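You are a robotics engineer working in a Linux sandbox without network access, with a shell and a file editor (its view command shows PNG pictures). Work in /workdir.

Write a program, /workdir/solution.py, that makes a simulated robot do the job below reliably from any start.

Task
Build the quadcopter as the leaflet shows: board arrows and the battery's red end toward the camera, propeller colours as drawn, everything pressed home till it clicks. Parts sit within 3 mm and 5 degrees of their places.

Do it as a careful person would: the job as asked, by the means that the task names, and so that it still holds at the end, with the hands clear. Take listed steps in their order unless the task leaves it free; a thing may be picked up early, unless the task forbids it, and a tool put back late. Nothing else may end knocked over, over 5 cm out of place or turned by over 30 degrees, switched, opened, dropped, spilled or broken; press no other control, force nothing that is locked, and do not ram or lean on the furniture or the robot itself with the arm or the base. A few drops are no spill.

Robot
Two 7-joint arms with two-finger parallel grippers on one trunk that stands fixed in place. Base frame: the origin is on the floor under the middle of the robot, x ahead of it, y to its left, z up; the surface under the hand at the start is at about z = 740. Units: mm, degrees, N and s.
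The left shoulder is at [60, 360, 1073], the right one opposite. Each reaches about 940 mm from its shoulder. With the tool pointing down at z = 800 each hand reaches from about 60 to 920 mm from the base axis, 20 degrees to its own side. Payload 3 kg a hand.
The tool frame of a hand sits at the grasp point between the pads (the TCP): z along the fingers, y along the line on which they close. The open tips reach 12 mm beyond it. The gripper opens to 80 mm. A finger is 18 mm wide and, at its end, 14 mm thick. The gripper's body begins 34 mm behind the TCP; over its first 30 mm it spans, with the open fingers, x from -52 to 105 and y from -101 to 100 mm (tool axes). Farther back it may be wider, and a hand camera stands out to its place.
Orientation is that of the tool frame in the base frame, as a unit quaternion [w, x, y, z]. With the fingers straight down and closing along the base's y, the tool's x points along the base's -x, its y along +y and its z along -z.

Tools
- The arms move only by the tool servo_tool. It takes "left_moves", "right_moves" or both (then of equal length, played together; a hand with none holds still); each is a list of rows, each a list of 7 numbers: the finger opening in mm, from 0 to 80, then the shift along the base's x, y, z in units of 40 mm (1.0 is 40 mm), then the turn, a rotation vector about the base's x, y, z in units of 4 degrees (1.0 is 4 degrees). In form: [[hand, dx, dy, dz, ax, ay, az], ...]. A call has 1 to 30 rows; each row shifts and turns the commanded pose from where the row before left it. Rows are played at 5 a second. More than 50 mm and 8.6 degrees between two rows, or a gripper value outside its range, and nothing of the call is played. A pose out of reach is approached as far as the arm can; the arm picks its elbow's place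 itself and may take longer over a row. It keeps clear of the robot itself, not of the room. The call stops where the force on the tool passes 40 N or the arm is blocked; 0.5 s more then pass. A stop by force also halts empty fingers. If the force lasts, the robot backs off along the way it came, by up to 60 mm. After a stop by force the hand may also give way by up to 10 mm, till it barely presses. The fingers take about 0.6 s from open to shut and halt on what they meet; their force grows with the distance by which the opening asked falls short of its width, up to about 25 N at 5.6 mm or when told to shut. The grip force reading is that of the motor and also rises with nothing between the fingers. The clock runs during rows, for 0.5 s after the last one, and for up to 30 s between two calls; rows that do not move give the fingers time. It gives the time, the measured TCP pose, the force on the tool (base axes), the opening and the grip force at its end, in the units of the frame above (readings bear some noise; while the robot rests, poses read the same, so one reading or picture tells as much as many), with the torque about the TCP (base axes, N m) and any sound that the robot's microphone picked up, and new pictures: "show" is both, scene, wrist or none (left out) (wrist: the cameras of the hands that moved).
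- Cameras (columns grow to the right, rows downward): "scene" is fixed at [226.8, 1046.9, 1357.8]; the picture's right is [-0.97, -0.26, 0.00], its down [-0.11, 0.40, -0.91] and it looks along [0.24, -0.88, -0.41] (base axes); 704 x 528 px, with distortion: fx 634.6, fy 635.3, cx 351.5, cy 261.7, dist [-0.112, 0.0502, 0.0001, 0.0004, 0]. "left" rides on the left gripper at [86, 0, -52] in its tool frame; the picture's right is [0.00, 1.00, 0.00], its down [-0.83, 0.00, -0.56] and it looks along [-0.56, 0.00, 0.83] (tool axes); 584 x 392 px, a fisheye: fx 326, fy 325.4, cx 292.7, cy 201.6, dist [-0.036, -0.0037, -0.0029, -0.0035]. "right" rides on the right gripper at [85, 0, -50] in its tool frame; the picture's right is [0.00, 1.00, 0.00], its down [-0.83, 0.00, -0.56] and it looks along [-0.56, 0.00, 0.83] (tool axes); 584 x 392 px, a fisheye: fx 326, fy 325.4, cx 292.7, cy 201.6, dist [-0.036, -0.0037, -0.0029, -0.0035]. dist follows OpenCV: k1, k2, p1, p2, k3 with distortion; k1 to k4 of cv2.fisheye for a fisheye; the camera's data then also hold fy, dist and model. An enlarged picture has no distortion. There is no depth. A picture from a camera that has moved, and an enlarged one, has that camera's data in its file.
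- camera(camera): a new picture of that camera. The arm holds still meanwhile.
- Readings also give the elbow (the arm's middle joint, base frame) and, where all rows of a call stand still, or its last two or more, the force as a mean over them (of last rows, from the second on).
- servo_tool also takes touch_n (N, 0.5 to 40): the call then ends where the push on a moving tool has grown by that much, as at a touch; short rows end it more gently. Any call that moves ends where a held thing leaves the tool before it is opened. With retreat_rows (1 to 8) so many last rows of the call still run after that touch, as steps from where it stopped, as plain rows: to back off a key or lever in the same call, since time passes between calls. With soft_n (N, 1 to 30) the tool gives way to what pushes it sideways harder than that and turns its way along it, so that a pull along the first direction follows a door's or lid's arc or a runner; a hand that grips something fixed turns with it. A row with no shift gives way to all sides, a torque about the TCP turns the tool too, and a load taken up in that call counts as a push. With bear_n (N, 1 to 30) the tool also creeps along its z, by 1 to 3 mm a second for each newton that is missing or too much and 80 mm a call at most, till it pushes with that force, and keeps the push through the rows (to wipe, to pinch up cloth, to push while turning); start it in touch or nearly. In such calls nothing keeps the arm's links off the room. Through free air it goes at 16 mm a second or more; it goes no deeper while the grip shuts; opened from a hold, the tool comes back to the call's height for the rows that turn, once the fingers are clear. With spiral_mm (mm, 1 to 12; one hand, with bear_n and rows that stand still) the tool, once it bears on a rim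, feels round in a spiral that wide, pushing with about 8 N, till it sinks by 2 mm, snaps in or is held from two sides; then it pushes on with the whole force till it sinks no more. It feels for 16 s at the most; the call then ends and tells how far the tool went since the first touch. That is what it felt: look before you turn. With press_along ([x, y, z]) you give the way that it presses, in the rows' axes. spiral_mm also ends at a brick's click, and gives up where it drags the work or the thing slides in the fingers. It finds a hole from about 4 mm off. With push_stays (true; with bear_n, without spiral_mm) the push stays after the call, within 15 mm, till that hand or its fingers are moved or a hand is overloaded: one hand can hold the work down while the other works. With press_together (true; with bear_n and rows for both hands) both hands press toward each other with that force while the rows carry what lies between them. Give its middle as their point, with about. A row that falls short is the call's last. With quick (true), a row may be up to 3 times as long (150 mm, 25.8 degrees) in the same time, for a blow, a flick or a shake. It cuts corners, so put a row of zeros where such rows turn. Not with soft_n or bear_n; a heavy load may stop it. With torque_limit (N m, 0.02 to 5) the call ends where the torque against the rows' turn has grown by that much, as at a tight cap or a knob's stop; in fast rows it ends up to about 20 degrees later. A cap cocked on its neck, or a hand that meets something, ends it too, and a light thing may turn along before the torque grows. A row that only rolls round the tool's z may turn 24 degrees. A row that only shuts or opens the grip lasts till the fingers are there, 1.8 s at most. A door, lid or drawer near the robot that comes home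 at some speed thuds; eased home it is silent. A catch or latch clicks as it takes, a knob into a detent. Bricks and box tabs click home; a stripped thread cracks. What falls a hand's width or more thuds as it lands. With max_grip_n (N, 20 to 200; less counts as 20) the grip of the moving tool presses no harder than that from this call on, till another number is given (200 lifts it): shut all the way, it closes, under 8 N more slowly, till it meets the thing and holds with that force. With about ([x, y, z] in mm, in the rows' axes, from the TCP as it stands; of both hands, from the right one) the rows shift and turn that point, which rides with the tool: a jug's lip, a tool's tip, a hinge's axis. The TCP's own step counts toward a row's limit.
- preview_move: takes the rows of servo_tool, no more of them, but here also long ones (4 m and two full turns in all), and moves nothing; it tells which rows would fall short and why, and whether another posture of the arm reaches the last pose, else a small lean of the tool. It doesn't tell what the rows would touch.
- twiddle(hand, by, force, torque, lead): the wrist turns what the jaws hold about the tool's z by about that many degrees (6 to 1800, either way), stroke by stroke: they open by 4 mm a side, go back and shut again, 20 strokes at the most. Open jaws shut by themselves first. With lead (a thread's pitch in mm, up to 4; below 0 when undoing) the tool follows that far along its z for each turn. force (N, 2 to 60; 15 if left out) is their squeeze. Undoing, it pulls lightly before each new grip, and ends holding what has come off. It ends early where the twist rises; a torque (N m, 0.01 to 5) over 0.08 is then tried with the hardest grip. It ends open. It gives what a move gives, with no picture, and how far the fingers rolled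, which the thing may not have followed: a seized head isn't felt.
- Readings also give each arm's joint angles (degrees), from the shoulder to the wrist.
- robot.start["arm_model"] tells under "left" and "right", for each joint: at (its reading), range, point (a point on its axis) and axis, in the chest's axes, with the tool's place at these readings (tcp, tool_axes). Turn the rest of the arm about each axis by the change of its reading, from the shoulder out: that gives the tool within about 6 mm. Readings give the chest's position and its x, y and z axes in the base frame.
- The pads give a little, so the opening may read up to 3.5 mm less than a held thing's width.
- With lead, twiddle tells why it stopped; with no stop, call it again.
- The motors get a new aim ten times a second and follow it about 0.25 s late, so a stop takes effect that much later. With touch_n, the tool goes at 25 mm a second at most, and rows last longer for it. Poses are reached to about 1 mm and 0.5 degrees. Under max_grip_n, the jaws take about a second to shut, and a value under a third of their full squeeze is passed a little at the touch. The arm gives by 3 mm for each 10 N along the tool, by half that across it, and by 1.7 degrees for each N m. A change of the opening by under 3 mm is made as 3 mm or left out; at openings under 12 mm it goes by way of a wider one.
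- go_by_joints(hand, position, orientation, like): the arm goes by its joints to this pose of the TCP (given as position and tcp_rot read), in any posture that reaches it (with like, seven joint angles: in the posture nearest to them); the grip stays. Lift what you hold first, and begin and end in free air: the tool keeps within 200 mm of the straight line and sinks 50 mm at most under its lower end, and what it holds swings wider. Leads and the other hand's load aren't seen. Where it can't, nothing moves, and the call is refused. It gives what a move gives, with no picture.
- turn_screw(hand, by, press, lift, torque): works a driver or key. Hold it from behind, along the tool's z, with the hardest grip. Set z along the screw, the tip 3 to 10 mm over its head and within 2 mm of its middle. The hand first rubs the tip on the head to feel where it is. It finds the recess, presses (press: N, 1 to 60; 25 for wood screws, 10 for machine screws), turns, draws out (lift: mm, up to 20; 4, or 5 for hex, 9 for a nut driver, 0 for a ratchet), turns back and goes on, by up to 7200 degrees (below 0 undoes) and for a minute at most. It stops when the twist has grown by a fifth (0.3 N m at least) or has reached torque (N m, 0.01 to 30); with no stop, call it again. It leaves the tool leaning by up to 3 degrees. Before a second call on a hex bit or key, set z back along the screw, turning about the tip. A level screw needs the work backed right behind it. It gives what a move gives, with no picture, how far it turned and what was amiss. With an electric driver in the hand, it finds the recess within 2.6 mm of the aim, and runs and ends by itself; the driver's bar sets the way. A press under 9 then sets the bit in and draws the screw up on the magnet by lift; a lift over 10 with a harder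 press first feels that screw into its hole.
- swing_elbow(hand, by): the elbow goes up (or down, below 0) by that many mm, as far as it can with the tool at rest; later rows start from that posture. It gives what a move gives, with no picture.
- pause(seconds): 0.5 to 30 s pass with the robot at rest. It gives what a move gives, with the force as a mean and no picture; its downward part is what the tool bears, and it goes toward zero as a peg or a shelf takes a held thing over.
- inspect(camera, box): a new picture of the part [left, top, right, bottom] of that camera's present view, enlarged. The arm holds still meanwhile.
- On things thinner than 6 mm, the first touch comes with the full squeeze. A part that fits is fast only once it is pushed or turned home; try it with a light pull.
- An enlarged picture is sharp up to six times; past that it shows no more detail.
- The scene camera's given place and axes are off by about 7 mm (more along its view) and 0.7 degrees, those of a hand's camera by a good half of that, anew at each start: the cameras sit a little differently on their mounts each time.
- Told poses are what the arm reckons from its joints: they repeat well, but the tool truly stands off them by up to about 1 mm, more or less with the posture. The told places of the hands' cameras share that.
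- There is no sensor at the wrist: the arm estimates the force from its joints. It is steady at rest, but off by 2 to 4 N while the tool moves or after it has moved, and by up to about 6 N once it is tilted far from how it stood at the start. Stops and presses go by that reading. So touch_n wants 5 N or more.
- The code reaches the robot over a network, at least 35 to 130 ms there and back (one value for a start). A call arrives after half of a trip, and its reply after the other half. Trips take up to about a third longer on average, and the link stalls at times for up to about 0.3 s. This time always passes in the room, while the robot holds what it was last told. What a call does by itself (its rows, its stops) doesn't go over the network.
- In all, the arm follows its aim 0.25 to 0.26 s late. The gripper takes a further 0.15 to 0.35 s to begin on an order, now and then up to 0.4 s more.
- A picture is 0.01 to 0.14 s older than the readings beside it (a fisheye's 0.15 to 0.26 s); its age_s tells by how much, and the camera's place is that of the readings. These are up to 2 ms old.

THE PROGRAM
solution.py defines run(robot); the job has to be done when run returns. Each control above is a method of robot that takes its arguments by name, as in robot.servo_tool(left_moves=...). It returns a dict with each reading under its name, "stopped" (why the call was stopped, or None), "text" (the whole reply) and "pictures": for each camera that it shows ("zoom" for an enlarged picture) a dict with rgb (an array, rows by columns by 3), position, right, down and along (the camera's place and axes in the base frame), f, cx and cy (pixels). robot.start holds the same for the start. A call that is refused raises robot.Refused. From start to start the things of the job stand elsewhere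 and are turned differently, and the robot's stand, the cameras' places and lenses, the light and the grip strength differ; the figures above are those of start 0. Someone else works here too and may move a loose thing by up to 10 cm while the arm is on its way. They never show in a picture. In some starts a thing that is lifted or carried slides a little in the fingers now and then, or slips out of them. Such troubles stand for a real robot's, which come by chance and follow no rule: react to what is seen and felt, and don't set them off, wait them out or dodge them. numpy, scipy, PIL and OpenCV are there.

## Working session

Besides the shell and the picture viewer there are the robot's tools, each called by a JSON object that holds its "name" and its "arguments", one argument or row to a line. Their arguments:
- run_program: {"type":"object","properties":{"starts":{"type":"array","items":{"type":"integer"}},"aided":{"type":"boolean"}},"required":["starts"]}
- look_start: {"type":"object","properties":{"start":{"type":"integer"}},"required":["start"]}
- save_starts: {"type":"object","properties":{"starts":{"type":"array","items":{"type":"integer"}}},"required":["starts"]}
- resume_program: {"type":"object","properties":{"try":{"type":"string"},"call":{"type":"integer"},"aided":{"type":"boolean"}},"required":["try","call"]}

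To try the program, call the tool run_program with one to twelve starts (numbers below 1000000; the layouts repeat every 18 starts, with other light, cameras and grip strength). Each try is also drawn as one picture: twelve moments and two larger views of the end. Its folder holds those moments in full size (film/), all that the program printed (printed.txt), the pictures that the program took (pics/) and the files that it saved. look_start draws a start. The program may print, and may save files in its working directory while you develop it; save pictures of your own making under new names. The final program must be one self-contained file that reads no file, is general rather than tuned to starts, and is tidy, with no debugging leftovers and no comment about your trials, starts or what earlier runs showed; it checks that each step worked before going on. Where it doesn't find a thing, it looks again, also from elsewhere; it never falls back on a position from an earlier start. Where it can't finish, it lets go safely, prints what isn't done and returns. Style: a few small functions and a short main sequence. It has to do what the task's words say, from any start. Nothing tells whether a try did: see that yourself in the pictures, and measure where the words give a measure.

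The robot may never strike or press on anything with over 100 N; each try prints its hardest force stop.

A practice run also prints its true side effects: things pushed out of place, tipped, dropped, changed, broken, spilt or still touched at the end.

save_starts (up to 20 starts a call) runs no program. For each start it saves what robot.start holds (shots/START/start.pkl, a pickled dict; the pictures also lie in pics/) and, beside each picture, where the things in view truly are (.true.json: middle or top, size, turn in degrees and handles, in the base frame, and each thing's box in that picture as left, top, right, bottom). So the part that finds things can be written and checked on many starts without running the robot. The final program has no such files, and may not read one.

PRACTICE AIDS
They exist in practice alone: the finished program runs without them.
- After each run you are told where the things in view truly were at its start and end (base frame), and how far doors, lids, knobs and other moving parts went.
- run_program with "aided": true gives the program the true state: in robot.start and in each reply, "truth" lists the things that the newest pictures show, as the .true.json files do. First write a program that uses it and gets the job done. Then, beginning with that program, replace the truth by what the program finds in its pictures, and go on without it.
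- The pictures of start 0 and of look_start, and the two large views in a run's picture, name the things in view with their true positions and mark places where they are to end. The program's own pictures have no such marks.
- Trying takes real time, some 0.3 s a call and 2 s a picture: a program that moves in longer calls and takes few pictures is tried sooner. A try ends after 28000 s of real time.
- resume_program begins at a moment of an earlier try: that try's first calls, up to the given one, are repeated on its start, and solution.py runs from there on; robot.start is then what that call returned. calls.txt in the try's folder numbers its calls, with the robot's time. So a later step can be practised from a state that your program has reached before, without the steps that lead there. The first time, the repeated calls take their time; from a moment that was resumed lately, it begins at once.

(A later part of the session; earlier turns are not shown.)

```bash
cd /workdir/dev; cat p3_vision.py
```

```text
# ---------------------------------------------------------------- pictures and fitting shapes to them

class View:
    """A picture with its lens, the camera's pose, the (shape, pose) pairs known to stand in the way, and how
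    well edges show in it as against a usual camera."""

    def __init__(self, rgb, lens, T, blockers=(), clarity=1.0):
        self.rgb, self.lens, self.T, self.blockers, self.clarity = rgb, lens, T, list(blockers), clarity
        self.eye = T[:3, 3]

    def project(self, points):
        q, lens = (np.asarray(points, float) - self.eye) @ self.T[:3, :3], self.lens
        if lens.get("model") == "fisheye":
            off_axis = np.hypot(q[..., :1], q[..., 1:2]) + 1e-9
            theta = np.minimum(np.arctan2(off_axis, q[..., 2:]), 1.25)
            flat = q[..., :2] / off_axis * theta * np.polyval([*lens["dist"][::-1], 1], theta ** 2)
        else:
            flat = q[..., :2] / np.maximum(q[..., 2:], 1e-3)
        return flat * [lens["f"], lens.get("fy", lens["f"])] + [lens["cx"], lens["cy"]]

    def inside(self, pixels, margin=2):
        return np.all((pixels >= margin) & (pixels < np.array(self.rgb.shape[1::-1]) - margin - 1), axis=-1)

    def scale(self, point):
        """Pixels per mm at a point."""
        ray = point - self.eye
        return self.lens["f"] / max(ray @ self.T[:3, 2], 0.5 * np.linalg.norm(ray))

    def sample(self, points, blur=0.0):
        pixels = self.project(points).astype(np.float32)
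        rgb = cv2.GaussianBlur(self.rgb, (0, 0), blur) if blur > 0.3 else self.rgb
        return cv2.remap(rgb, pixels[..., 0], pixels[..., 1], cv2.INTER_LINEAR, borderMode=cv2.BORDER_REPLICATE)

    def hidden(self, points):
        hidden = ~self.inside(self.project(points))
        for shape, T in self.blockers:
            hidden |= shape.hides(apply(inv(T), points), apply(inv(T), self.eye))
        return hidden

    def edges(self, shape, T):
        """The shape's edge points that show here: places, pixels, normals in the picture and weights."""
        found = shape.visible(apply(inv(T), self.eye))
        found = found[~self.hidden(apply(T, shape.points[found]))]
        points, tangents = apply(T, shape.points[found]), shape.tangents[found] @ T[:3, :3].T
        pixels = self.project(points)
        along = unit(self.project(points + 0.1 * tangents) - pixels)
        seen_length = np.linalg.norm(np.cross(tangents, unit(points - self.eye)), axis=1)
        return points, pixels, along[:, ::-1] * [-1, 1], shape.weights[found] * seen_length


def tones(rgb, blur):
    """Colours on a scale on which dark things have as much contrast as light ones."""
    return np.log(cv2.GaussianBlur(rgb.astype(np.float32), (0, 0), blur) + 30)


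def edge_offsets(image, pixels, normals, span):
    """How far along each normal the best edge lies (pixels), and how strong it is (0 to 1)."""
    step = max(0.5, span / 10)
    offsets = np.arange(-np.ceil(span / step) - 2, np.ceil(span / step) + 3) * step
    grid = (pixels[:, None] + offsets[:, None] * normals[:, None]).astype(np.float32)
    profile = cv2.remap(image, grid[..., 0], grid[..., 1], cv2.INTER_CUBIC, borderMode=cv2.BORDER_REPLICATE)
    slope = np.linalg.norm(profile[:, 2:] - profile[:, :-2], axis=2) / step / 2
    before, here, after = slope[:, :-2], slope[:, 1:-1], slope[:, 2:]
    strength = np.where((here > before) & (here >= after), here ** 2 / (here ** 2 + 0.035 ** 2), 0)
    best = np.argmax(strength * np.sqrt(here) * np.exp(-2 * (offsets[2:-2] / span) ** 2), 1)
    a, b, c, strength = (v[np.arange(len(best)), best] for v in (before, here, after, strength))
    return offsets[2:-2][best] + step * np.clip((a - c) / (2 * (a - 2 * b + c) - 1e-9), -1, 1), strength


def refine(views, shape, start, slack, spans=(2.0, 1.2, 0.7, 0.4)):
    """Fits a shape's pose to the edges in the views.  slack tells how far it may be from the start (mm along
    and degrees about the base's axes).  Gives the pose and the share of the shape's edges that were found."""
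    scaled = np.kron(np.eye(2), start[:3, :3]) / np.r_[slack[:3], np.radians(slack[3:])][:, None]
    T, stiffness = start, scaled.T @ scaled
    for span in spans:
        reach = [max(span * view.scale(apply(T, shape.middle)), 1.5) for view in views]
        images = [tones(view.rgb, max(0.7, r / 6)) for view, r in zip(views, reach)]
        for _ in range(2):
            rows, hits, total = [], 0.0, 1e-9
            for view, image, r in zip(views, images, reach):
                points, pixels, normals, weights = view.edges(shape, T)
                if len(points) < 10:
                    continue
                offsets, strength = edge_offsets(image, pixels, normals, r)
                nudged = [apply(T @ twist(1e-3 * e) @ inv(T), points) for e in np.eye(6)]
                slopes = np.stack([np.sum((view.project(p) - pixels) * normals, 1) for p in nudged], 1) * 1e3
                rows.append(np.c_[slopes / r, offsets / r, weights * strength])
                hits += np.sum(weights * strength * (np.abs(offsets) < 0.6 * r))
                total += weights.sum() * view.clarity
            if not rows:
                return T, 0.0
            slopes, offsets, weights = np.split(np.vstack(rows), [6, 7], axis=1)
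            step = np.zeros(6)
            for width in (1.0, 0.7, 0.5, 0.5):
                weighted = (slopes * weights / (1 + ((offsets - slopes @ step[:, None]) / width) ** 2) ** 2).T
                step = np.linalg.solve(weighted @ slopes + stiffness,
                                       weighted @ offsets[:, 0] - stiffness @ untwist(inv(start) @ T))
            T = T @ twist(step)
    return T, hits / total


def best_fit(fits):
    return max(fits, key=lambda fit: fit[1])


def facing_axes(view, point):
    """Right, down and ahead for the camera turned toward a point."""
    along = unit(point - view.eye)
    right = unit(np.cross(view.T[:3, 1], along))
    return np.c_[right, np.cross(along, right), along]


def matcher(view, shape, centre, size, shifts, detail):
    """A function that tells for a pose near the centre how well the shape's edges match the picture after each
    of the shifts.  It works on a small undistorted view that holds the edges' directions as doubled angles."""
    T = shift(view.eye)
    T[:3, :3] = facing_axes(view, centre)
    aimed = View(None, dict(f=detail * np.linalg.norm(centre - view.eye), cx=0, cy=0), T)
    moves = np.round(aimed.project(centre + shifts)).astype(int)
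    half, margin = int(size * detail) + 4, np.abs(moves).max()
    grid = np.stack(np.meshgrid(*[np.arange(-half - margin, half + margin + 1) / detail] * 2), -1)
    image = tones(view.sample(centre + grid @ T[:3, :2].T, blur=0.4 * view.scale(centre) / detail), 0.8)
    dx, dy = (cv2.Sobel(image, cv2.CV_32F, *order) / 8 for order in ((1, 0), (0, 1)))
    xx, yy, xy = (np.sum(product, 2) for product in (dx * dx, dy * dy, dx * dy))
    field = np.float32(np.dstack([xx - yy, 2 * xy]) / (xx + yy + 0.08 ** 2)[..., None])
    index, turn = (moves + margin) @ [1, 2 * margin + 1], np.arctan2(*(T[:3, 0] @ view.T[:3, :2])[::-1])

    def match(guess):
        points, _, normals, weights = view.edges(shape, guess)
        cells = np.clip(np.round(aimed.project(points)).astype(int) + half, 0, 2 * half)
        doubled = 2 * (np.arctan2(normals[:, 1], normals[:, 0]) - turn)
        template = np.zeros((2 * half + 1, 2 * half + 1, 2), np.float32)
        np.add.at(template, (cells[:, 1], cells[:, 0]), weights[:, None] * np.c_[np.cos(doubled), np.sin(doubled)])
        return cv2.matchTemplate(field, template, cv2.TM_CCORR).take(index) / (6 * shape.radius)

    return match


def search(views, shape, guesses, reach, detail=2.0, level=True, depth=0):
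    """Slides each guessed pose to where its edges match the pictures best: by up to reach mm (level if seen from
    above, or else across the first view's line of sight) and by up to depth along that line.
    Gives (score, pose) pairs, the best first."""
    centres = np.array([apply(T, shape.middle) for T in guesses])
    centre, found = centres.mean(0), []
    axes, steps = facing_axes(views[0], centre), np.arange(-reach, reach + 0.1, 1 / detail)
    shifts = np.stack(np.meshgrid(steps, steps, np.arange(-depth, depth + 0.1, 1.5 / detail)), -1).reshape(-1, 3) @ axes.T
    if level and axes[2, 2] < -0.5:
        shifts -= np.outer(shifts[:, 2] / axes[2, 2], axes[:, 2])
    size = 1.15 * shape.radius + np.linalg.norm(centres - centre, axis=1).max()
    matchers = [matcher(view, shape, centre, size, shifts, detail) for view in views]
    for T in guesses:
        scores = sum(match(T) for match in matchers) / len(views)
        found.append((scores.max(), shift(shifts[scores.argmax()]) @ T))
    return sorted(found, key=lambda match: -match[0])


def slack_of(kind):
    """How loosely a part's resting pose is known: it lies level, except for the aerial."""
    return [3, 3, 1, 2, 2, 3] if kind is AERIAL else [3, 3, 0.4, 0.2, 0.2, 3]


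def turned(T, shape, yaws):
    """The pose turned about the upright through the shape's middle."""
    middle = apply(T, shape.middle)
    return [pose(*middle, yaw) @ shift(-middle) @ T for yaw in yaws]


def locate(view, shape, guesses, reach, slack, level=True, detail=2.0):
    """The best fit from any of the guesses: (pose, support)."""
    matches = search([view], shape, guesses, reach, detail, level)[:2]
    return best_fit(refine([view], shape, T, slack) for _, T in matches)


def facing_right(view, kind, T):
    """Above 0 where the arrow or the red end shows on top as this pose has it, below 0 where it should and doesn't."""
    if not kind.light or angle(T[:3, 2], view.eye - T[:3, 3]) > 75:
        return 0.0
    marks = apply(T, [kind.light, np.multiply(kind.light, [-1, 1, 1])])
    if view.hidden(np.vstack(marks)).any():
        return 0.0
    red, green, blue = np.float32(view.sample(marks)).T
    tone = np.clip((green - blue + 4) / (np.abs(red - blue) + 4), 0.2, 1) if kind is BATTERY else green + 10
    return np.tanh(2 * np.log(tone[:, 0].mean() / tone[:, 1].mean())) - 0.5


def identify(view, kind, spot, reach, like=None, shape=None, rests=None):
    """The likeliest (pose, support) of a part at rest whose coloured patch shows near a spot, turned any way or
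    roughly like a given pose."""
    shape, best = shape or kind.shape, (None, 0.0)
    for rank, rest in enumerate(rests or kind.rests):
        patch = apply(rest, kind.patch[:3])
        place = view.eye + (spot - view.eye) * (TABLE + patch[2] - view.eye[2]) / (spot - view.eye)[2]
        yaws = np.arange(0, (*kind.turns, 360)[1] if kind is not AERIAL else 360, 7.5)
        if like is not None:
            turn = like[:2, :3] @ rest[:2, :3].T
            yaws = heading([turn[0, 0] + turn[1, 1], turn[1, 0] - turn[0, 1]]) + np.arange(-15, 16, 5)
        matches = search([view], shape, [pose(*place, yaw) @ shift(-patch) @ rest for yaw in yaws],
                         reach, np.clip(36 / shape.radius, 0.4, 2))
        for _ in range(4):
            if matches and matches[0][0] > 0.1:
                start = matches[0][1]
                T, support = refine([view], shape, start, slack_of(kind), np.geomspace(1.5 + shape.radius / 40, 0.45, 4))
                best = best_fit([best, (T, support - 0.3 * (facing_right(view, kind, T) < 0) - 0.02 * rank)])
                matches = [match for match in matches if angle(match[1][:3, 1], start[:3, 1]) > 40 and match[0] > 0.6 * matches[0][0]]
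        if best[1] > 0.74:
            break
    return best


def attitudes(kind, step):
    """Poses that cover all the ways in which a part may be turned about the middle of its colour."""
    period, pivot = (*kind.turns, 360)[1], np.array(kind.patch[:3]) if kind is AERIAL else kind.shape.middle
    for pitch in range(0, 181, step):
        spins = np.linspace(0, period, max(1, round(period * np.sin(np.radians(pitch)) / step)), endpoint=False)
        for yaw, spin in itertools.product(range(0, 360, step), spins):
            yield pose(yaw=yaw, pitch=pitch) @ pose(yaw=spin) @ shift(-pivot)


def recognise(views, kind, spot):
    """The likeliest (pose, support) of a part that may lie any way up and on top of something, near the first
    view's line of sight to a spot."""
    shape, fits = kind.shape, []
    size, ray = shape.radius, spot - views[0].eye
    spot = spot + ray * 10 / ray[2]
    matches = search(views[:1], shape, [shift(spot) @ T for T in attitudes(kind, 15)], kind.patch[3] + 8, 18 / size, False)
    matches = search(views, shape, [T for _, T in matches[:200]], size / 8, 18 / size, False, 30)
    while matches and len(fits) < 14:
        start = T = matches[0][1]
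        for _ in range(3):
            T = refine(views, shape, T, [5, 5, 5, 10, 10, 10], np.geomspace(1.5 + size / 12, 0.6, 4))[0]
        support = np.mean([refine([view], shape, T, [0.5] * 6, (0.8, 0.45))[1] for view in views])
        length = sum(view.edges(shape, T)[3].sum() for view in views)
        fits.append(((support - 0.4 + 0.15 * sum(facing_right(view, kind, T) for view in views)) * length, T, support))
        matches = [match for match in matches if np.linalg.norm(untwist(inv(start) @ match[1])[3:]) > 0.4]
    if DEBUG: print('; '.join(f'{m:.0f} {s:.2f} {desc(T)[3:].round()}' for m, T, s in fits))  #dev
    return max(fits, key=lambda fit: fit[0])[1:]


# ---------------------------------------------------------------- colours

CORNER, EXTENT = np.array([150, -900]), (1100, 1700)      # the stretch of the room that is mapped
CELLS = np.dstack([*(np.mgrid[:EXTENT[0]:2, :EXTENT[1]:2] + CORNER[:, None, None] + 0.5),
                   np.full(np.divide(EXTENT, 2).astype(int), TABLE + 12)])
ANY, MAT = (-99, 999), (60, 79, 65)
# The ranges of hue, saturation and brightness against the surroundings.
COLOURS = dict(red=[(-15, 15), (0.3, 1), ANY], orange=[(15, 42), (0.6, 1), ANY], yellow=[(42, 70), (0.35, 1), ANY],
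               green=[(85, 128), (0.38, 1), ANY], blue=[(188, 216), (0.45, 1), ANY], purple=[(240, 310), (0.12, 1), ANY],
               black=[ANY, (0, 0.12), (0, 0.9)], white=[ANY, (0, 0.22), (1.25, 99)], mat=[(100, 170), (0.12, 0.4), ANY],
               wood=[(24, 46), (0.33, 0.68), ANY], slate=[(190, 218), (0.2, 0.5), ANY], navy=[(218, 250), (0.45, 1), ANY])


class Chart:
    """A picture laid flat on the table in cells of 2 mm, its colours set right by the green of the mat."""

    def __init__(self, view):
        coarse = CELLS[::5, ::5]
        hidden = view.hidden(coarse.reshape(-1, 3)).reshape(coarse.shape[:2]).astype(np.uint8)
        self.shown = cv2.resize(cv2.dilate(hidden, np.ones((3, 3))), CELLS.shape[1::-1]) == 0
        self.steep = angle(view.eye - CELLS, UP) < 50
        rgb = view.sample(CELLS, 0.6).astype(np.float32)
        mat = rgb[self.shown & (np.hypot(CELLS[..., 0] - 600, CELLS[..., 1]) < 330)]
        mat = np.vstack([mat[(mat[:, 1] > 1.05 * mat[:, 0]) & (mat[:, 1] > 1.02 * mat[:, 2])], MAT])
        hue, saturation, self.value = cv2.split(cv2.cvtColor(rgb * np.float32(MAT / np.median(mat, 0)), cv2.COLOR_RGB2HSV))
        surroundings = cv2.medianBlur(np.clip(self.value, 1, 255).astype(np.uint8), 91)
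        self.features = (hue + 40) % 360 - 40, saturation, self.value / surroundings

    def mask(self, colour):
        return self.shown & np.all([(f >= low) & (f <= high) for f, (low, high) in zip(self.features, COLOURS[colour])], 0)

    def spots(self, kind):
        """Where patches of this kind's colour and size lie on or near the mat, the clearest first."""
        mask, size = np.float32(self.mask(kind.colour)), kind.patch[3]
        heat = cv2.GaussianBlur(mask, (0, 0), size / 2) - 1.5 * cv2.GaussianBlur(mask, (0, 0), size * 1.1)
        heat *= self.steep & (cv2.blur(np.float32(self.mask("mat")), (131, 131)) > 0.06)
        least = max(0.15 if kind is CAMERA else 0.025, 0.4 * heat.max())
        peaks = (heat >= cv2.dilate(heat, np.ones((2 * size + 1,) * 2))) & (heat > least)
        return CELLS[peaks][np.argsort(-heat[peaks])]


def stretches(mask, size):
    """The parts of a mask that have room for a square of this size (mm)."""
    return cv2.morphologyEx(np.uint8(mask), cv2.MORPH_OPEN, np.ones((size // 4 * 2 + 1,) * 2)) > 0


def read_ground(charts):
    """From all charts: the bare mat, the heights of the peg boards and of what stands round the mat (leaflets
    lean back, all else is upright), and the y values taken up by a wall."""
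    mat = stretches(np.any([chart.mask("mat") for chart in charts], 0), 16)
    rim = max(cv2.findContours(np.uint8(mat), cv2.RETR_EXTERNAL, cv2.CHAIN_APPROX_SIMPLE)[0], key=cv2.contourArea)
    inner = cv2.fillConvexPoly(np.zeros(mat.shape, np.uint8), np.int32(cv2.boxPoints(cv2.minAreaRect(rim))), 1) > 0
    table = [stretches(cv2.medianBlur(np.uint8(chart.mask("mat") | chart.mask("wood") | chart.mask("slate")), 7), 44)
             for chart in charts]
    shown = np.any([chart.shown for chart in charts], 0)
    boards = inner & ~mat & (cv2.dilate(np.uint8(stretches(inner & ~mat, 76)), np.ones((17, 17))) > 0)
    upright = stretches(shown & np.all([chart.mask("navy") | ~chart.shown for chart in charts], 0), 50)
    labels = cv2.connectedComponents(np.uint8(stretches(~np.any(table, 0) & ~mat & ~boards & (CELLS[..., 0] > 520), 110)))[1]
    leaning = np.isin(labels, labels[-1]) & (labels > 0)
    wall = leaning[190:330].all(0)
    heights = 2.75 * np.cumsum(leaning, 0) + 12 * (leaning | boards) + 320 * (upright | wall)
    heights = cv2.resize(np.float32(np.minimum(heights, 320)), EXTENT[::-1], interpolation=cv2.INTER_NEAREST)
    return mat, TABLE + heights, CELLS[0, wall, 1]
```

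```bash
cd /workdir/dev; cat p4_arm.py p5_room.py
```

```text
# ---------------------------------------------------------------- the arms

GIVE = 0.6                # mm by which the aim runs ahead of a pressing hand for each newton
TOOL = pose(pitch=180)    # A hand's pose is that of its TCP with z up the fingers and x away from the camera.


def camera_pose(picture):
    T = shift(picture["position"])
    T[:3, :3] = Rotation.from_matrix(np.c_[picture["right"], picture["down"], picture["along"]]).as_matrix()
    return T


class Linkage:
    """The geometry of an arm: what it can reach, and how its joints follow the hand."""

    def __init__(self, start, side):
        model, chest = start["arm_model"][side], np.array(start["chest position"])
        self.sign, self.zero, self.range = 1 if side == "left" else -1, np.array(model["at"]), np.array(model["range"])
        self.pivots, self.axes = model["point"] + chest, unit(np.array(model["axis"]))
        self.tcp = shift(model["tcp"] + chest)
        self.tcp[:3, :3] = np.transpose(model["tool_axes"])
        self.shoulder, self.rest = self.pivots[0], pose(430, 380 * self.sign, 1130)
        self.upper, self.fore = np.linalg.norm(self.pivots[[3, 4]] - self.pivots[[0, 3]], axis=1)

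    def posture(self, T):
        """With the elbow up: the reach to spare, the wrist's bend and roll, and the places of wrist and elbow."""
        up = T[:3, 2]
        knuckle = T[:3, 3] + 207 * up
        forearm = unit((knuckle - self.shoulder) * [1, 1, 0])
        for _ in range(5):
            out = unit(forearm - up * (forearm @ up))
            wrist = knuckle - 88 * out
            span = np.linalg.norm(wrist - self.shoulder)
            ahead = (wrist - self.shoulder) / span
            over = unit([0, 0, 1] - ahead * ahead[2])
            dip = np.arccos(min((self.fore ** 2 + span ** 2 - self.upper ** 2) / (2 * self.fore * span), 1))
            forearm = ahead * np.cos(dip + 0.211) - over * np.sin(dip + 0.211)
        elbow = wrist - self.fore * (ahead * np.cos(dip) - over * np.sin(dip))
        bend = angle(forearm, -up) * np.sign(out[:2] @ ahead[:2])
        roll = self.sign * np.degrees(np.arctan2(np.cross(out, T[:3, 0]) @ up, out @ T[:3, 0]))
        return self.upper + self.fore - span, bend, (roll + 225) % 360 - 225, wrist, elbow

    def ease(self, T):
        """How far the pose is inside the arm's limits and clear of the other, parked hand; below 0 it is not."""
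        spare, bend, roll, _, _ = self.posture(T)
        knuckle = apply(T, 207 * UP)[:2]
        crossing = min(np.linalg.norm(knuckle - self.rest[:2, 3] * [1, -1]) - 220, knuckle @ [0.6, self.sign])
        return min(spare - 2, 470 - spare, crossing, 3 * min(bend - 11, 150 - bend, 111 - roll, roll + 201))

    def coordinates(self, T):
        """x, y, z, yaw, pitch and roll, the yaw counted the way round that the wrist can go."""
        yaw, roll, pitch = Rotation.from_matrix(T[:3, :3]).as_euler("ZXY", degrees=True)
        _, _, turn, wrist, _ = self.posture(T)
        near = heading(wrist - self.shoulder) + self.sign * turn
        return np.array([*T[:3, 3], near + (yaw - near + 180) % 360 - 180, pitch, roll])

    def between(self, a, b, stride, turn=7.0):
        a, b = self.coordinates(a), self.coordinates(b)
        count = int(max(np.linalg.norm((b - a)[:3]) / stride, np.abs(b - a)[3:].sum() / turn)) + 1
        return [pose(*(a + (b - a) * k / count)) for k in range(1, count + 1)]

    def skeleton(self, joints):
        """The hand's pose, the elbow's place and the Jacobian (m, radians) at these joint angles."""
        T, pivots, axes = np.eye(4), [], []
        for pivot, axis, turn in zip(self.pivots, self.axes, np.radians(joints - self.zero)):
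            pivots.append(apply(T, pivot))
            axes.append(T[:3, :3] @ axis)
            T = T @ shift(pivot) @ twist([0, 0, 0, *axis * turn]) @ shift(-pivot)
        T = T @ self.tcp @ TOOL
        return T, pivots[3], np.c_[np.cross(axes, T[:3, 3] - pivots) / 1000, axes].T

    def follow(self, joints, goal, swing=0.0):
        """The joint angles after a short step to a pose, and after a swing of the elbow by a few degrees."""
        for wish in (swing, 0):
            T, _, jacobian = self.skeleton(joints)
            free = np.radians([0, 0, wish, 0, 0, 0, 0])
            error = np.r_[(goal - T)[:3, 3] / 1000, untwist(goal @ inv(T))[3:]] - jacobian @ free
            step = free + jacobian.T @ np.linalg.solve(jacobian @ jacobian.T + 1e-4 * np.eye(6), error)
            joints = np.clip(joints + np.degrees(step), *self.range.T)
        return joints

    def safe_steps(self, joints, path, room):
        """How many of the poses it can follow before the elbow strays, or passes the room that it has to its
        side, or a joint nears its stop."""
        for count, T in enumerate(path):
            joints = self.follow(joints, T)
            elbow = self.skeleton(joints)[1]
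            if (self.sign * elbow[1] > room or np.linalg.norm(elbow - self.posture(T)[4]) > 170
                    or np.min((joints[:, None] - self.range) * [1, -1]) < 1.5):
                return count
        return len(path)

    def swings(self, joints, T):
        """Series of postures that swing the elbow farther and farther while the hand stays at its pose."""
        for swing in (-8, 8):
            series = [joints]
            for _ in range(9):
                series = series + [reduce(lambda q, _: self.follow(q, T, swing), range(3), series[-1])]
                yield series[1:]


class Arm(Linkage):
    """One arm of the robot: where it is, where it was told to be, and its camera."""

    def __init__(self, robot, side):
        super().__init__(robot.start, side)
        self.robot, self.side, self.sounds = robot, side, ""
        self.read(robot.start)
        self.aim, self.home, self.opening, self.strained, self.room = self.T, self.joints, 80.0, False, 405.0
        self.lens = {key: value for key, value in robot.start["pictures"][side].items() if key != "rgb"}
        self.mount, self.correction = inv(self.T) @ camera_pose(self.lens), np.eye(4)
        self.calibrated, self.clarity = False, 0.82

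    def read(self, reply):
        self.T = shift(reply[self.side + "_position"])
        self.T[:3, :3] = Rotation.from_quat(np.roll(reply[self.side + "_tcp_rot"], -1)).as_matrix() @ TOOL[:3, :3]
        self.width, self.joints = reply[self.side + "_grip_width"], np.array(reply[self.side + "_joint angles"])
        self.force = np.array(reply[self.side + "_wrist_force"])  #dev
        self.sounds += str(reply.get("heard") or "")

    def play(self, path, opening=None, **limits):
        """Goes through the poses, one row each.  Tells whether nothing stopped it."""
        self.opening = self.opening if opening is None else min(float(opening), 80.0)
        while path:
            path = self.between(self.aim, path[0], 46, 8.4)[:-1] + path
            poses, path = [self.aim] + path[:30], path[30:]
            rows = [[self.opening, *((b - a)[:3, 3] / 40).tolist(), *(np.degrees(untwist(b @ inv(a))[3:]) / 4).tolist()]
                    for a, b in zip(poses, poses[1:])]
            reply = self.robot.servo_tool(**{self.side + "_moves": rows}, **limits)
            self.read(reply)
            miss, moved = untwist(inv(poses[-1]) @ self.T), np.any(np.abs(rows)[:, 1:] > 1e-6)
            tell(self, reply, miss, limits)  #dev
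            if reply["stopped"] or "bear_n" in limits:
                self.aim, self.strained = self.T, "bear_n" in limits
                return False
            trust = 0 if limits or not moved else 1 if self.strained or np.linalg.norm(miss[:3]) > 4 else 0.35
            self.aim, self.strained = poses[-1] @ twist(trust * miss), self.strained and not moved
        return True

    def move(self, *goals, stride=40.0, **options):
        """Goes through the poses in straight lines, and comes to rest."""
        path = [self.aim]
        for goal in goals:
            path += self.between(path[-1], goal, stride)
        return self.play(path[1:] + path[-1:], **options)

    def settle(self, goal):
        """Goes to a pose nearby, and once more while it stands off sideways."""
        for _ in range(3):
            if not self.move(goal, stride=15, **({"touch_n": 9} if goal[2, 3] < self.T[2, 3] - 3 else {})):
                return False
            if np.linalg.norm((self.T - goal)[:2, 3]) < 0.5:
                break
        return True

    def grip(self, opening):
        self.move(opening=opening)

    def press(self, force):
        """Presses down.  The push leans toward the shoulder, because the loaded arm strays outward."""
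        way = unit(0.3 * unit((self.shoulder - self.T[:3, 3]) * [1, 1, 0]) - [0, 0, 1])
        if force <= 30:
            self.play([self.aim] * 7, bear_n=force, press_along=way.tolist())
            self.aim = shift(GIVE * force * way) @ self.T
        else:
            self.move(pose(z=1) @ self.T, stride=6)
            self.move(shift(17 * way) @ self.aim, stride=0.6, touch_n=force)

    def bear(self, force=8, motion=pose()):
        """Bears down lightly, which takes a held part past a rub, or moves what lies under the hand along."""
        path = self.between(self.aim, motion @ self.aim, 3.1, 2.5)
        self.play([self.aim] * 6 + path, bear_n=force, press_along=[0, 0, -1])

    def feel(self):
        """Feels round in a small spiral for the hole that the held part has missed."""
        self.play([self.aim] * 3, bear_n=7, spiral_mm=3, press_along=[0, 0, -1])

    def clicked(self):
        """Whether something has snapped in, and not popped out again, since the sounds were last cleared."""
        return self.sounds.rfind("snap") > self.sounds.rfind("pop")

    def swing(self, T, series):
        """Takes a pose in one posture after the other of a series."""
        position, turn = T[:3, 3].tolist(), np.roll(Rotation.from_matrix((T @ TOOL)[:3, :3]).as_quat(), 1).tolist()
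        try:
            for joints in series[::-2][::-1]:
                self.read(self.robot.go_by_joints(hand=self.side, position=position, orientation=turn, like=joints.tolist()))
                trace("swing", self.side, joints, self.joints, self.T[:3, 3] - position)  #dev
        except self.robot.Refused as refusal:
            trace("swing refused", refusal)  #dev
            self.read(self.robot.swing_elbow(hand=self.side, by=300))
        self.aim = self.T

    def untwine(self):
        """If the arm has twisted itself, brings it back to its usual posture, well over the table."""
        if np.abs(self.joints[[0, 2, 4]]).max() > 100 or self.joints[5] < 0:
            trace("UNTWINE", self.side, desc(self.T), self.joints)  #dev
            self.move(pose(z=max(0, TABLE + 200 - self.aim[2, 3])) @ self.aim)
            self.swing(pose(500, 200 * self.sign, TABLE + 220), [self.home])

    def view(self, blockers=()):
        """The camera's view as it stands, without a picture."""
        return View(np.zeros((392, 584, 3), np.uint8), self.lens, self.T @ self.mount @ self.correction, blockers)

    def picture(self, points=None, blockers=()):
        """A new picture; with points, enlarged to show just them."""
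        if points is None:
            picture = self.robot.camera(camera=self.side)["pictures"][self.side]
        else:
            pixels = np.clip(self.view().project(points), 0, [584, 392])
            middle = np.clip((pixels.min(0) + pixels.max(0)) / 2, 35, [549, 357])
            half = np.maximum(np.ptp(pixels, axis=0) / 2, 35)
            box = np.r_[np.maximum(middle - half, 0), np.minimum(middle + half, [584, 392])]
            picture = self.robot.inspect(camera=self.side, box=[int(v) for v in box])["pictures"]["zoom"]
        told = camera_pose(picture)
        self.T = told @ inv(self.mount)
        return View(picture["rgb"], picture, told @ self.correction, [(hand_shape(self.width), self.T), *blockers], self.clarity)

    def facing(self, point, yaw, pitch, distance):
        """The pose from which the camera looks straight at a point."""
        T = pose(yaw=yaw, pitch=pitch)
        return shift(point - apply(T @ self.mount, [0, 0, distance])) @ T

# ---------------------------------------------------------------- keeping clear of things

def sheet(x, y, z, step=4.0):
    """Points on a box given by its (low, high) ranges: its underside and its four sides."""
    axes = [np.linspace(low, high, int((high - low) / step) + 2) for low, high in (x, y, z)]
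    grid = np.stack(np.meshgrid(*axes), -1).reshape(-1, 3)
    return grid[np.isin(grid[:, 0], x) | np.isin(grid[:, 1], y) | (grid[:, 2] == z[0])]


FINGER = np.vstack([sheet((-9, 9), (0, 15), (-9, 6), 3), sheet((-6.5, 6.5), (0, 15), (-12, -11), 3),
                    sheet((-11, 11), (4, 22), (8, 14)), sheet((-12, 12), (0, 29), (20, 30))])
BODY = np.vstack([sheet((-22, 22), (-104, 104), (31, 40), 8), sheet((-34, 34), (-106, 106), (55, 110), 14),
                  sheet((24, 55), (-17, 17), (38, 78), 8), sheet((-92, -72), (-17, 17), (31, 40), 8),
                  sheet((-108, -30), (-17, 17), (46, 76), 8), sheet((-50, 50), (-85, 85), (110, 160), 25),
                  sheet((-55, 55), (-55, 55), (160, 290), 28)])
PLAY = 11    # how much wider than a part the fingers open
JOINT = lathe([(35, -50), (55, -28), (62, 0)], corners=10)


def hand_points(opening):
    finger = FINGER + [0, opening / 2, 0]
    return np.vstack([finger, finger * [1, -1, 1], BODY])


def arm_points(arm, T, *riders):
    """Points on the forearm, and those that ride on the hand, for a pose of the hand."""
    wrist, elbow = arm.posture(T)[3:]
    return np.vstack([apply(T, np.vstack(riders))] + [JOINT + wrist + (elbow - wrist) * k for k in (0, 0.2, 0.4)])


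class Relief:
    """The height of whatever stands on the table, in cells of 1 mm, and the (arm, pose) pairs that went wrong."""

    def __init__(self, ground, solids, flops):
        heights = np.full(EXTENT, TABLE, np.float32)
        for solid in sorted(solids, key=lambda solid: solid[:, 2].max()):
            footprint = cv2.convexHull(np.round(solid[:, 1::-1] - CORNER[::-1]).astype(np.int32))
            cv2.fillConvexPoly(heights, footprint, float(solid[:, 2].max()))
        heights = np.maximum(heights, ground)
        self.heights = {margin: cv2.dilate(heights, np.ones((2 * margin + 1,) * 2, np.uint8)) for margin in (1, 6)}
        self.flops, self.costs = flops, {}

    def under(self, points, margin=1):
        cells = np.clip(np.round(points[..., :2] - CORNER).astype(int), 0, np.array(EXTENT) - 1)
        return self.heights[margin][cells[..., 0], cells[..., 1]]

    def clearance(self, points, margin=1):
        """How far the points could sink before one of them comes within the margin of something."""
        return np.min(points[:, 2] - self.under(points, margin))

    def cost(self, arm, T, width):
        """How awkward a pose of the hand round something so wide is; infinite where the arm can't take it."""
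        key = arm.side, width, *np.round(T[:3] * [50, 50, 50, 2]).ravel()
        if key not in self.costs:
            self.costs[key], ease = np.inf, min(arm.ease(T), arm.ease(pose(z=50) @ T))
            points = arm_points(arm, T, hand_points(width), hand_points(min(width + PLAY, 80))) if ease > 0 else None
            if ease > 0 and self.clearance(points) > 0.2:
                flops = sum(other is arm and np.linalg.norm(untwist(inv(flop) @ T) * [1, 1, 0.3, 60, 60, 60]) < 30
                            for other, flop in self.flops)
                self.costs[key] = (lean_cost(T) + max(0, 30 - ease) + 12 * (self.clearance(points, 6) < 0.2)
                                   + 0.04 * abs(arm.posture(T)[2] + 45) + 100 * flops)
        return self.costs[key]


def lean_cost(T):
    return 0.03 * np.degrees(np.arccos(min(T[2, 2], 1))) ** 2


def solids_at(shape, T):
    return [apply(T, solid) for solid in shape.solids + shape.lines]


def assembly(parts):
    """The shape of the frame with these (kind, seat) pairs on it."""
    return Shape(FRAME.shape.solids + [apply(seat, solid) for kind, seat in parts for solid in kind.shape.solids],
                 FRAME.shape.lines + [apply(seat, line) for kind, seat in parts for line in kind.shape.lines], 1.5)


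class Piece:
    """A loose part and where it lies; rests holds its way of lying where that is none of the usual ones."""

    def __init__(self, kind, T, rests=None):
        self.kind, self.T, self.rests = kind, T, rests


class Bench:
    """What is known of the table: the frame with the parts in it, the loose pieces, and what else stands there."""

    def __init__(self, arms):
        self.arms, self.frame, self.built = arms, None, FRAME.shape
        self.fitted, self.loose, self.held, self.tried, self.pressed = [], [], None, None, True
        self.mat, self.ground, self.flops, self.examined = None, TABLE, [], []

    def steps(self):
        """The leaflet's steps that are still to do, each with its open (kind, seat) pairs."""
        done = [(kind, *seat[:3, 3].round()) for kind, seat in self.fitted]
        steps = [[(kind, seat) for kind, seat in step if (kind, *seat[:3, 3].round()) not in done] for step in STEPS]
        return [step for step in steps if step]

    def missing(self, kind):
        wanted = sum(other is kind for step in self.steps() for other, _ in step)
        return wanted - sum(piece.kind is kind for piece in self.loose)

    def record(self, fitted):
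        """Notes which parts sit in the frame; one that was just added is still to be pressed home."""
        self.pressed, self.fitted, self.built = len(fitted) < len(self.fitted), fitted, assembly(fitted)
        self.tried, self.flops = None, []

    def clicked(self):
        return any(arm.clicked() for arm in self.arms)

    def relief(self, without=None):
        solids = [] if self.frame is None else solids_at(self.built, self.frame)
        for piece in self.loose:
            solids += solids_at(piece.kind.shape, piece.T) if piece is not without else []
        return Relief(self.ground, solids, self.flops)

    def covers(self, point):
        """Whether the frame stands over this point of the table."""
        below = apply(inv(self.frame), [point]) * [1, 1, 0]
        return self.built.hides(below, below[0] + 500 * UP)[0]

    def claimed(self, point, colour):
        """Whether a known part that shows this colour lies at this point."""
        known = [(piece.kind, piece.T) for piece in self.loose] + [(kind, self.frame @ T) for kind, T in self.fitted]
        return any(np.linalg.norm((apply(T, kind.patch[:3]) - point)[:2]) < kind.patch[3] + 8
                   for kind, T in known if colour in (kind.colour, "black", "white"))
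```

```bash
cd /workdir/dev; cat p6_plan.py
```

```text
# ---------------------------------------------------------------- planning grasps and ways

TILTS = (0, 12, -12, 21, -21, 27, -27, 33, 40)


class Grasp:
    """An arm's hold on a piece: the hand's pose in the piece's own frame (G), and the width between the pads."""

    def __init__(self, arm, piece, G, width):
        self.arm, self.piece, self.G, self.width = arm, piece, G, width

    def cost(self, relief, T):
        return relief.cost(self.arm, T @ self.G, self.width)

    def load(self):
        """The piece's corners in the hand's frame."""
        return apply(inv(self.G), self.piece.kind.shape.points)


def grasps(arms, piece, holds, skew=0, lift=0, aside=0):
    """The ways to take a piece by these holds, the upright ones first.  With a skew the fingers close at a slant,
    with a lift they take it higher up, and aside moves them off its middle."""
    for tilt, (point, line, width, tip), side in itertools.product(TILTS, holds, (1, -1)):
        line, drop = side * piece.T[:3, :3] @ line, 9 * np.abs(pose(pitch=tilt)[2, :3]).sum()
        span = (width + 18 * np.sin(np.radians(abs(skew)))) / np.cos(np.radians(skew))
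        if abs(line[2]) < 0.7 and span < 74:
            hold = pose(*apply(piece.T, point), heading(line) - 90, roll=np.degrees(np.arcsin(line[2])))
            near = apply(inv(hold) @ piece.T, piece.kind.shape.points)
            heights = near[np.linalg.norm(near[:, :2], axis=1) < width / 2 + 20, 2]
            rise = max(0, heights.min() + tip + drop, heights.max() - 28) + lift
            if not lift or rise - drop < min(heights.max() - 3.5, width / 6):
                hand = hold @ pose(aside, 0, rise, skew, tilt) @ pose(z=3)
                yield from (Grasp(arm, piece, inv(piece.T) @ hand, span) for arm in arms)


def cheapest(options, count):
    """The first few of some (cost, ...) tuples, without those that can't be done."""
    return sorted((option for option in options if option[0] < np.inf), key=lambda option: option[0])[:count]


def any_grasps(bench, relief, piece):
    """(cost, grasp) pairs for just moving a piece; in a tight place, poorer ones."""
    for skew, lift, aside in [(0, 0, 0), (0, 3, 0), (0, 0, 5), (12, 0, 0), (0, 7, 0), (0, 3, 5), (24, 0, 0), (12, 3, 5),
                              (0, 12, 0), (24, 3, 0), (24, 7, 0)]:
        options = cheapest(((grasp.cost(relief, piece.T) + extra, grasp)
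                            for holds, extra in ((piece.kind.holds, 0), (piece.kind.spare, 25))
                            for turn, offset in itertools.product({skew, -skew}, {aside, -aside})
                            for grasp in grasps(bench.arms, piece, holds, turn, lift, offset)), 80)
        if options:
            break
    return options


def best_turn(bench, relief, grasp, seat):
    """The cost and the seat, turned the way that suits the hand best.  A propeller can be pushed round later."""
    kind = grasp.piece.kind
    return min(((grasp.cost(relief, bench.frame @ seat @ pose(yaw=turn)) + 30 * (turn not in kind.turns), seat @ pose(yaw=turn))
                for turn in (ROUND if kind in PROPELLERS else kind.turns)), key=lambda option: option[0])


def plan_direct(bench, piece, seat):
    """The cheapest (cost, grasp, seat) that brings a piece to its seat in one go."""
    relief, best = bench.relief(piece), (np.inf, None, seat)
    for grasp in grasps(bench.arms, piece, piece.kind.holds):
        if lean_cost(piece.T @ grasp.G) < best[0] and grasp.cost(relief, piece.T) < best[0]:
            cost, turned = best_turn(bench, relief, grasp, seat)
            best = min(best, (cost + grasp.cost(relief, piece.T), grasp, turned), key=lambda option: option[0])
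    return best


def free_spots(bench, relief, radius):
    """Bare places on the mat, those that both hands reach best first."""
    spots = sorted(itertools.product(range(380, 740, 30), range(-330, 340, 30)), key=lambda s: np.hypot(s[0] - 480, s[1]))
    disc = np.vstack([ring(r, TABLE + 1) for r in np.linspace(0, radius, 9)])
    return [spot for spot in spots if relief.clearance(disc + [*spot, 0], 6) > 0
            and np.mean(bench.mat[tuple(np.int32((disc[:, :2] + spot - CORNER).T / 2))]) > 0.9]


def laid_at(piece, spot, yaw):
    """The piece's pose when it is moved to a spot on the table and turned."""
    middle, floor = apply(piece.T, piece.kind.shape.middle), apply(piece.T, piece.kind.shape.corners)[:, 2].min()
    return pose(*spot, TABLE, yaw) @ pose(*-middle[:2], -floor) @ piece.T


def plan_relay(bench, piece, seat):
    """The cheapest (cost, grasp, pose) that puts a piece down where it can then be taken for its seat."""
    relief, kind, best = bench.relief(piece), piece.kind, (np.inf, None, None)
    firsts = any_grasps(bench, relief, piece)[:10]
    seconds = cheapest(((best_turn(bench, relief, grasp, seat)[0], grasp) for grasp in grasps(bench.arms, piece, kind.holds)), 10)
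    for count, spot in enumerate(free_spots(bench, relief, kind.shape.radius + 18) if firsts and seconds else []):
        for yaw in range(0, 360, 30):
            T = laid_at(piece, spot, yaw)
            onward = min(cost + grasp.cost(relief, T) for cost, grasp in seconds) + 20
            if onward < best[0]:
                best = min(best, *((onward + cost + grasp.cost(relief, T), grasp, T) for cost, grasp in firsts),
                           key=lambda option: option[0])
        if count > 3 and best[0] < np.inf:
            break
    return best


def plan_righting(bench, piece):
    """The cheapest (cost, grasp, pose) that lets a tipped piece fall back into its usual way of lying, or else
    onto a side from which that can be done."""
    relief, kind, swings, plans = bench.relief(piece), piece.kind, [], []
    hands = [pose(pitch=tilt) for tilt in range(-72, 91, 3)] + [pose(roll=tilt) for tilt in (-40, -30, 30, 40)]
    for cost, grasp in any_grasps(bench, relief, piece):
        load, fingers = grasp.load(), hand_points(grasp.width + PLAY)
        for hand in hands:
            lean, low = kind.lean(hand @ inv(grasp.G)), apply(hand, load)[:, 2].min()
            fall = max(0, low - apply(hand, fingers)[:, 2].min() + 4) if hand[2, 2] < 0.9 else 0
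            outcome = 0.7 * lean if lean < kind.topple else 130 + abs(lean - 86)
            swings.append((0.3 * cost + 0.05 * lean_cost(hand) + outcome + 2 * fall, grasp, pose(z=TABLE + fall - low) @ hand))
    spots = [(spot, crowded) for crowded, margin in ((0, 45), (6, 30), (12, 12))
             for spot in free_spots(bench, relief, kind.shape.radius + margin)[:16:2]]
    for cost, grasp, hand in cheapest(swings, 8):
        for (spot, crowded), yaw in itertools.product(spots, range(0, 360, 30)):
            T = pose(*spot, 0, yaw) @ hand
            rise = max(0, 0.5 - relief.clearance(apply(T, hand_points(grasp.width + PLAY)), 6))
            extra = relief.cost(grasp.arm, pose(z=rise) @ T, grasp.width) - lean_cost(T)
            plans.append((cost + crowded + rise + 0.5 * extra, grasp, pose(z=rise) @ T @ inv(grasp.G)))
    return min(plans + [(np.inf, None, None)], key=lambda plan: plan[0])


def tip_poses(bench, top, step, tilts):
    """(arm, pose) pairs in which the finger tips stand on a point."""
    for arm, tilt, yaw in itertools.product(bench.arms, tilts, range(0, 360, step)):
        yield arm, pose(*top, heading(bench.frame[:3, 0]) + yaw, tilt) @ pose(-5 * np.sign(tilt), 0, 12)


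def detour(arm, T):
    return np.linalg.norm((T - arm.T)[:3, 3]) / 10 + np.linalg.norm(untwist(inv(T) @ arm.T)[3:]) * 15


def plan_sweep(bench, kind, seat, turn):
    """The cheapest (cost, arm, path) on which the shut finger tips push a propeller back by a turn to its seat."""
    relief, place, options = bench.relief(), bench.frame @ seat, []
    blades = apply(place, kind.shape.points)
    for radius, blade, yaw, tilt in itertools.product((50, 36), (0, 180), range(0, 360, 30), TILTS[:4]):
        hand = pose(yaw=heading(place[:3, 0]) + yaw, pitch=tilt)
        track = apply(place, ring(radius, 8, corners=360) * [1, np.sign(turn), 1])
        arc = [shift(point) @ hand for point in track[blade:blade + 180]]
        end = next(k for k, T in enumerate(arc) if np.abs(apply(inv(T), blades)[:, :2] / [9, 14]).max(1).min() > 1)
        path = arc[end:end + int(abs(turn) + 1100 / radius):4][::-1]
        options += [(np.mean([relief.cost(arm, T, 0) for T in path[::3] + path[-1:]]) + detour(arm, path[0]) + 50 - radius,
                     arm, path) for arm in bench.arms]
    return min(options, key=lambda option: option[0])


def plan_press(bench, kind, seat):
    """The cheapest (cost, arm, pose of the hand) for pressing on a fitted part."""
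    relief, options = bench.relief(), []
    for arm, T in tip_poses(bench, apply(bench.frame @ seat, [0, 0, kind.top]), 15, TILTS[:5]):
        options.append((relief.cost(arm, pose(z=2) @ T, 12) + lean_cost(T) + detour(arm, T), arm, T))
    return min(options, key=lambda option: option[0])


def ways_out(relief, piece):
    """(cost, motions) pairs for sliding and turning a piece on the table; the motions lead there step by step."""
    shape = piece.kind.shape
    points, middle = apply(piece.T, shape.points), apply(piece.T, shape.middle)
    disc = np.vstack([ring(shape.radius + margin, 0) for margin in (-10, 5, 20, 35)])
    for slide, turn in itertools.product(np.r_[ring(36, 0, corners=24), ring(70, 0, corners=24)], (0, -25, 25, -50, 50)):
        motions = [pose(*middle + share * slide, share * turn) @ shift(-middle) for share in (0.25, 0.5, 0.75, 1)]
        rubs = np.mean([relief.under(apply(M, points)) > points[:, 2] + 1 for M in motions])
        end = middle + slide
        visits = sum(np.linalg.norm(T[:2, 3] - end[:2]) < 25 for _, T in relief.flops)
        yield (700 * rubs + 150 * np.mean(relief.under(disc + end) > TABLE) + np.linalg.norm(end[:2] - [520, 0]) / 6
               + 60 * visits + abs(turn) / 8, motions)


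def plan_drag(bench, piece):
    """The cheapest (cost, arm, start, end) for drawing a piece into the open under the finger tips."""
    relief, shape, best = bench.relief(piece), piece.kind.shape, (np.inf, None, None, None)
    points, ways = apply(piece.T, shape.points), cheapest(ways_out(relief, piece), 60)
    sides = np.diag(np.ptp(shape.corners, axis=0))
    for offset in np.r_[[[0, 0, 0]], 0.3 * sides, -0.3 * sides, 0.42 * sides[:1], -0.42 * sides[:1]]:
        spot = apply(piece.T, shape.middle + offset)
        top = np.max(points[np.linalg.norm((points - spot)[:, :2], axis=1) < 9, 2], initial=spot[2])
        starts = cheapest(((relief.cost(arm, T, 0) + np.linalg.norm(offset), arm, T)
                           for arm, T in tip_poses(bench, [*spot[:2], top], 15, (0, 12, 22, -20, 45))), 20)
        for (cost, arm, T), (extra, motions) in itertools.product(starts, ways):
            if cost + extra < best[0]:
                total = cost + extra + np.mean([relief.cost(arm, M @ T, 0) for M in motions])
                best = min(best, (total, arm, T, motions[-1] @ T), key=lambda option: option[0])
    return best


def way_over(arm, relief, stops, riders, gap):
    """Poses in short steps through the stops, raised where need be to stay the gap over everything."""
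    path = stops[:1] + [T for a, b in zip(stops, stops[1:]) for T in arm.between(a, b, 11, 2.8)]
    clouds = [arm_points(arm, T, *riders) for T in path]
    room = np.array([max(relief.clearance(cloud, 6), relief.clearance(cloud) - 50) for cloud in clouds])
    room = np.minimum(room, [cloud[:, 2].min() - TABLE - 24 for cloud in clouds])
    level, index = np.array([T[2, 3] for T in path]), np.arange(len(path))
    apart = np.maximum(np.abs(index - index[:, None]) - 2, 0)
    heights = np.max(np.minimum(level + np.maximum(gap - room, 0), 1200) - 9 * apart, 1)
    return [shift([0, 0, max(0, high - low)]) @ T for T, high, low in zip(path, heights, level)]


def walk(arm, path, opening):
    """Follows a path in free air.  Where the elbow would stray too far it is swung back first, or else the
    arm feels its way."""
    for lead in (4, 3, 2, 1, 0):
        count = arm.safe_steps(arm.joints, path, arm.room)
        if count == len(path):
            return arm.play(path, opening)
        if not arm.play(path[:max(count - lead, 0)], opening):
            return False
        path = path[max(count - lead, 0):]
        series = max(arm.swings(arm.joints, arm.aim), key=lambda series: (
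            arm.safe_steps(series[-1], [arm.aim] + path, arm.room - 10), -abs(series[-1][2])))
        if arm.safe_steps(series[-1], [arm.aim] + path, arm.room) > arm.safe_steps(arm.joints, path, arm.room) + 1:
            trace("walk", arm.side, count, len(path), len(series), desc(arm.aim), arm.joints, series[-1])  #dev
            arm.swing(arm.T, series)
    trace("UNSAFE", arm.side, arm.safe_steps(arm.joints, path, arm.room), arm.safe_steps(arm.joints, path, 999), len(path), desc(arm.aim), desc(path[-1]), arm.joints)  #dev
    cramped = arm.safe_steps(arm.joints, path, arm.room) < arm.safe_steps(arm.joints, path, np.inf)
    return arm.play(path, opening, **({"touch_n": 15} if cramped else {}))


def travel(arm, relief, goal, load=None, opening=None):
    """Brings the hand to a pose in free air, low with a load."""
    arm.untwine()
    riders = [hand_points(max(arm.width, opening or 0))] + ([] if load is None else [load])
    gap, pace, ways = (25, 3, []) if load is None else (12, 2, [])
    for pull, upright in ((0, False), (0.3, False), (0.6, False), (0.1, True)):
        ends = [pose(*arm.coordinates(T)[:4]) if upright else T for T in (arm.aim, goal)]
        inner = [pose(*pull * ([440, 60 * arm.sign] - T[:2, 3])) @ T for T in ends if pull]
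        path = way_over(arm, relief, [arm.aim, *inner, goal], riders, gap)
        ways.append((max(T[2, 3] for T in path) + 80 * (pull + upright) - 20 * min(0, *map(arm.ease, path)), path))
    path = min(ways, key=lambda way: way[0])[1]
    path = arm.between(arm.aim, path[0], 11 * pace) + path[pace::pace] + path[-1:] + arm.between(path[-1], goal, 11 * pace)
    if not walk(arm, path + [goal], opening):
        raise Astray("the hand was stopped on its way", arm.T[:3, 3])
    if 4 < np.linalg.norm((arm.T - goal)[:3, 3]) < 25:
        arm.move(goal, stride=10)
    if np.linalg.norm(untwist(inv(goal) @ arm.T) * [1, 1, 1, 60, 60, 60]) > 15:
        relief.flops.append((arm, goal))
        raise Astray("the hand does not get there", goal[:3, 3])
```

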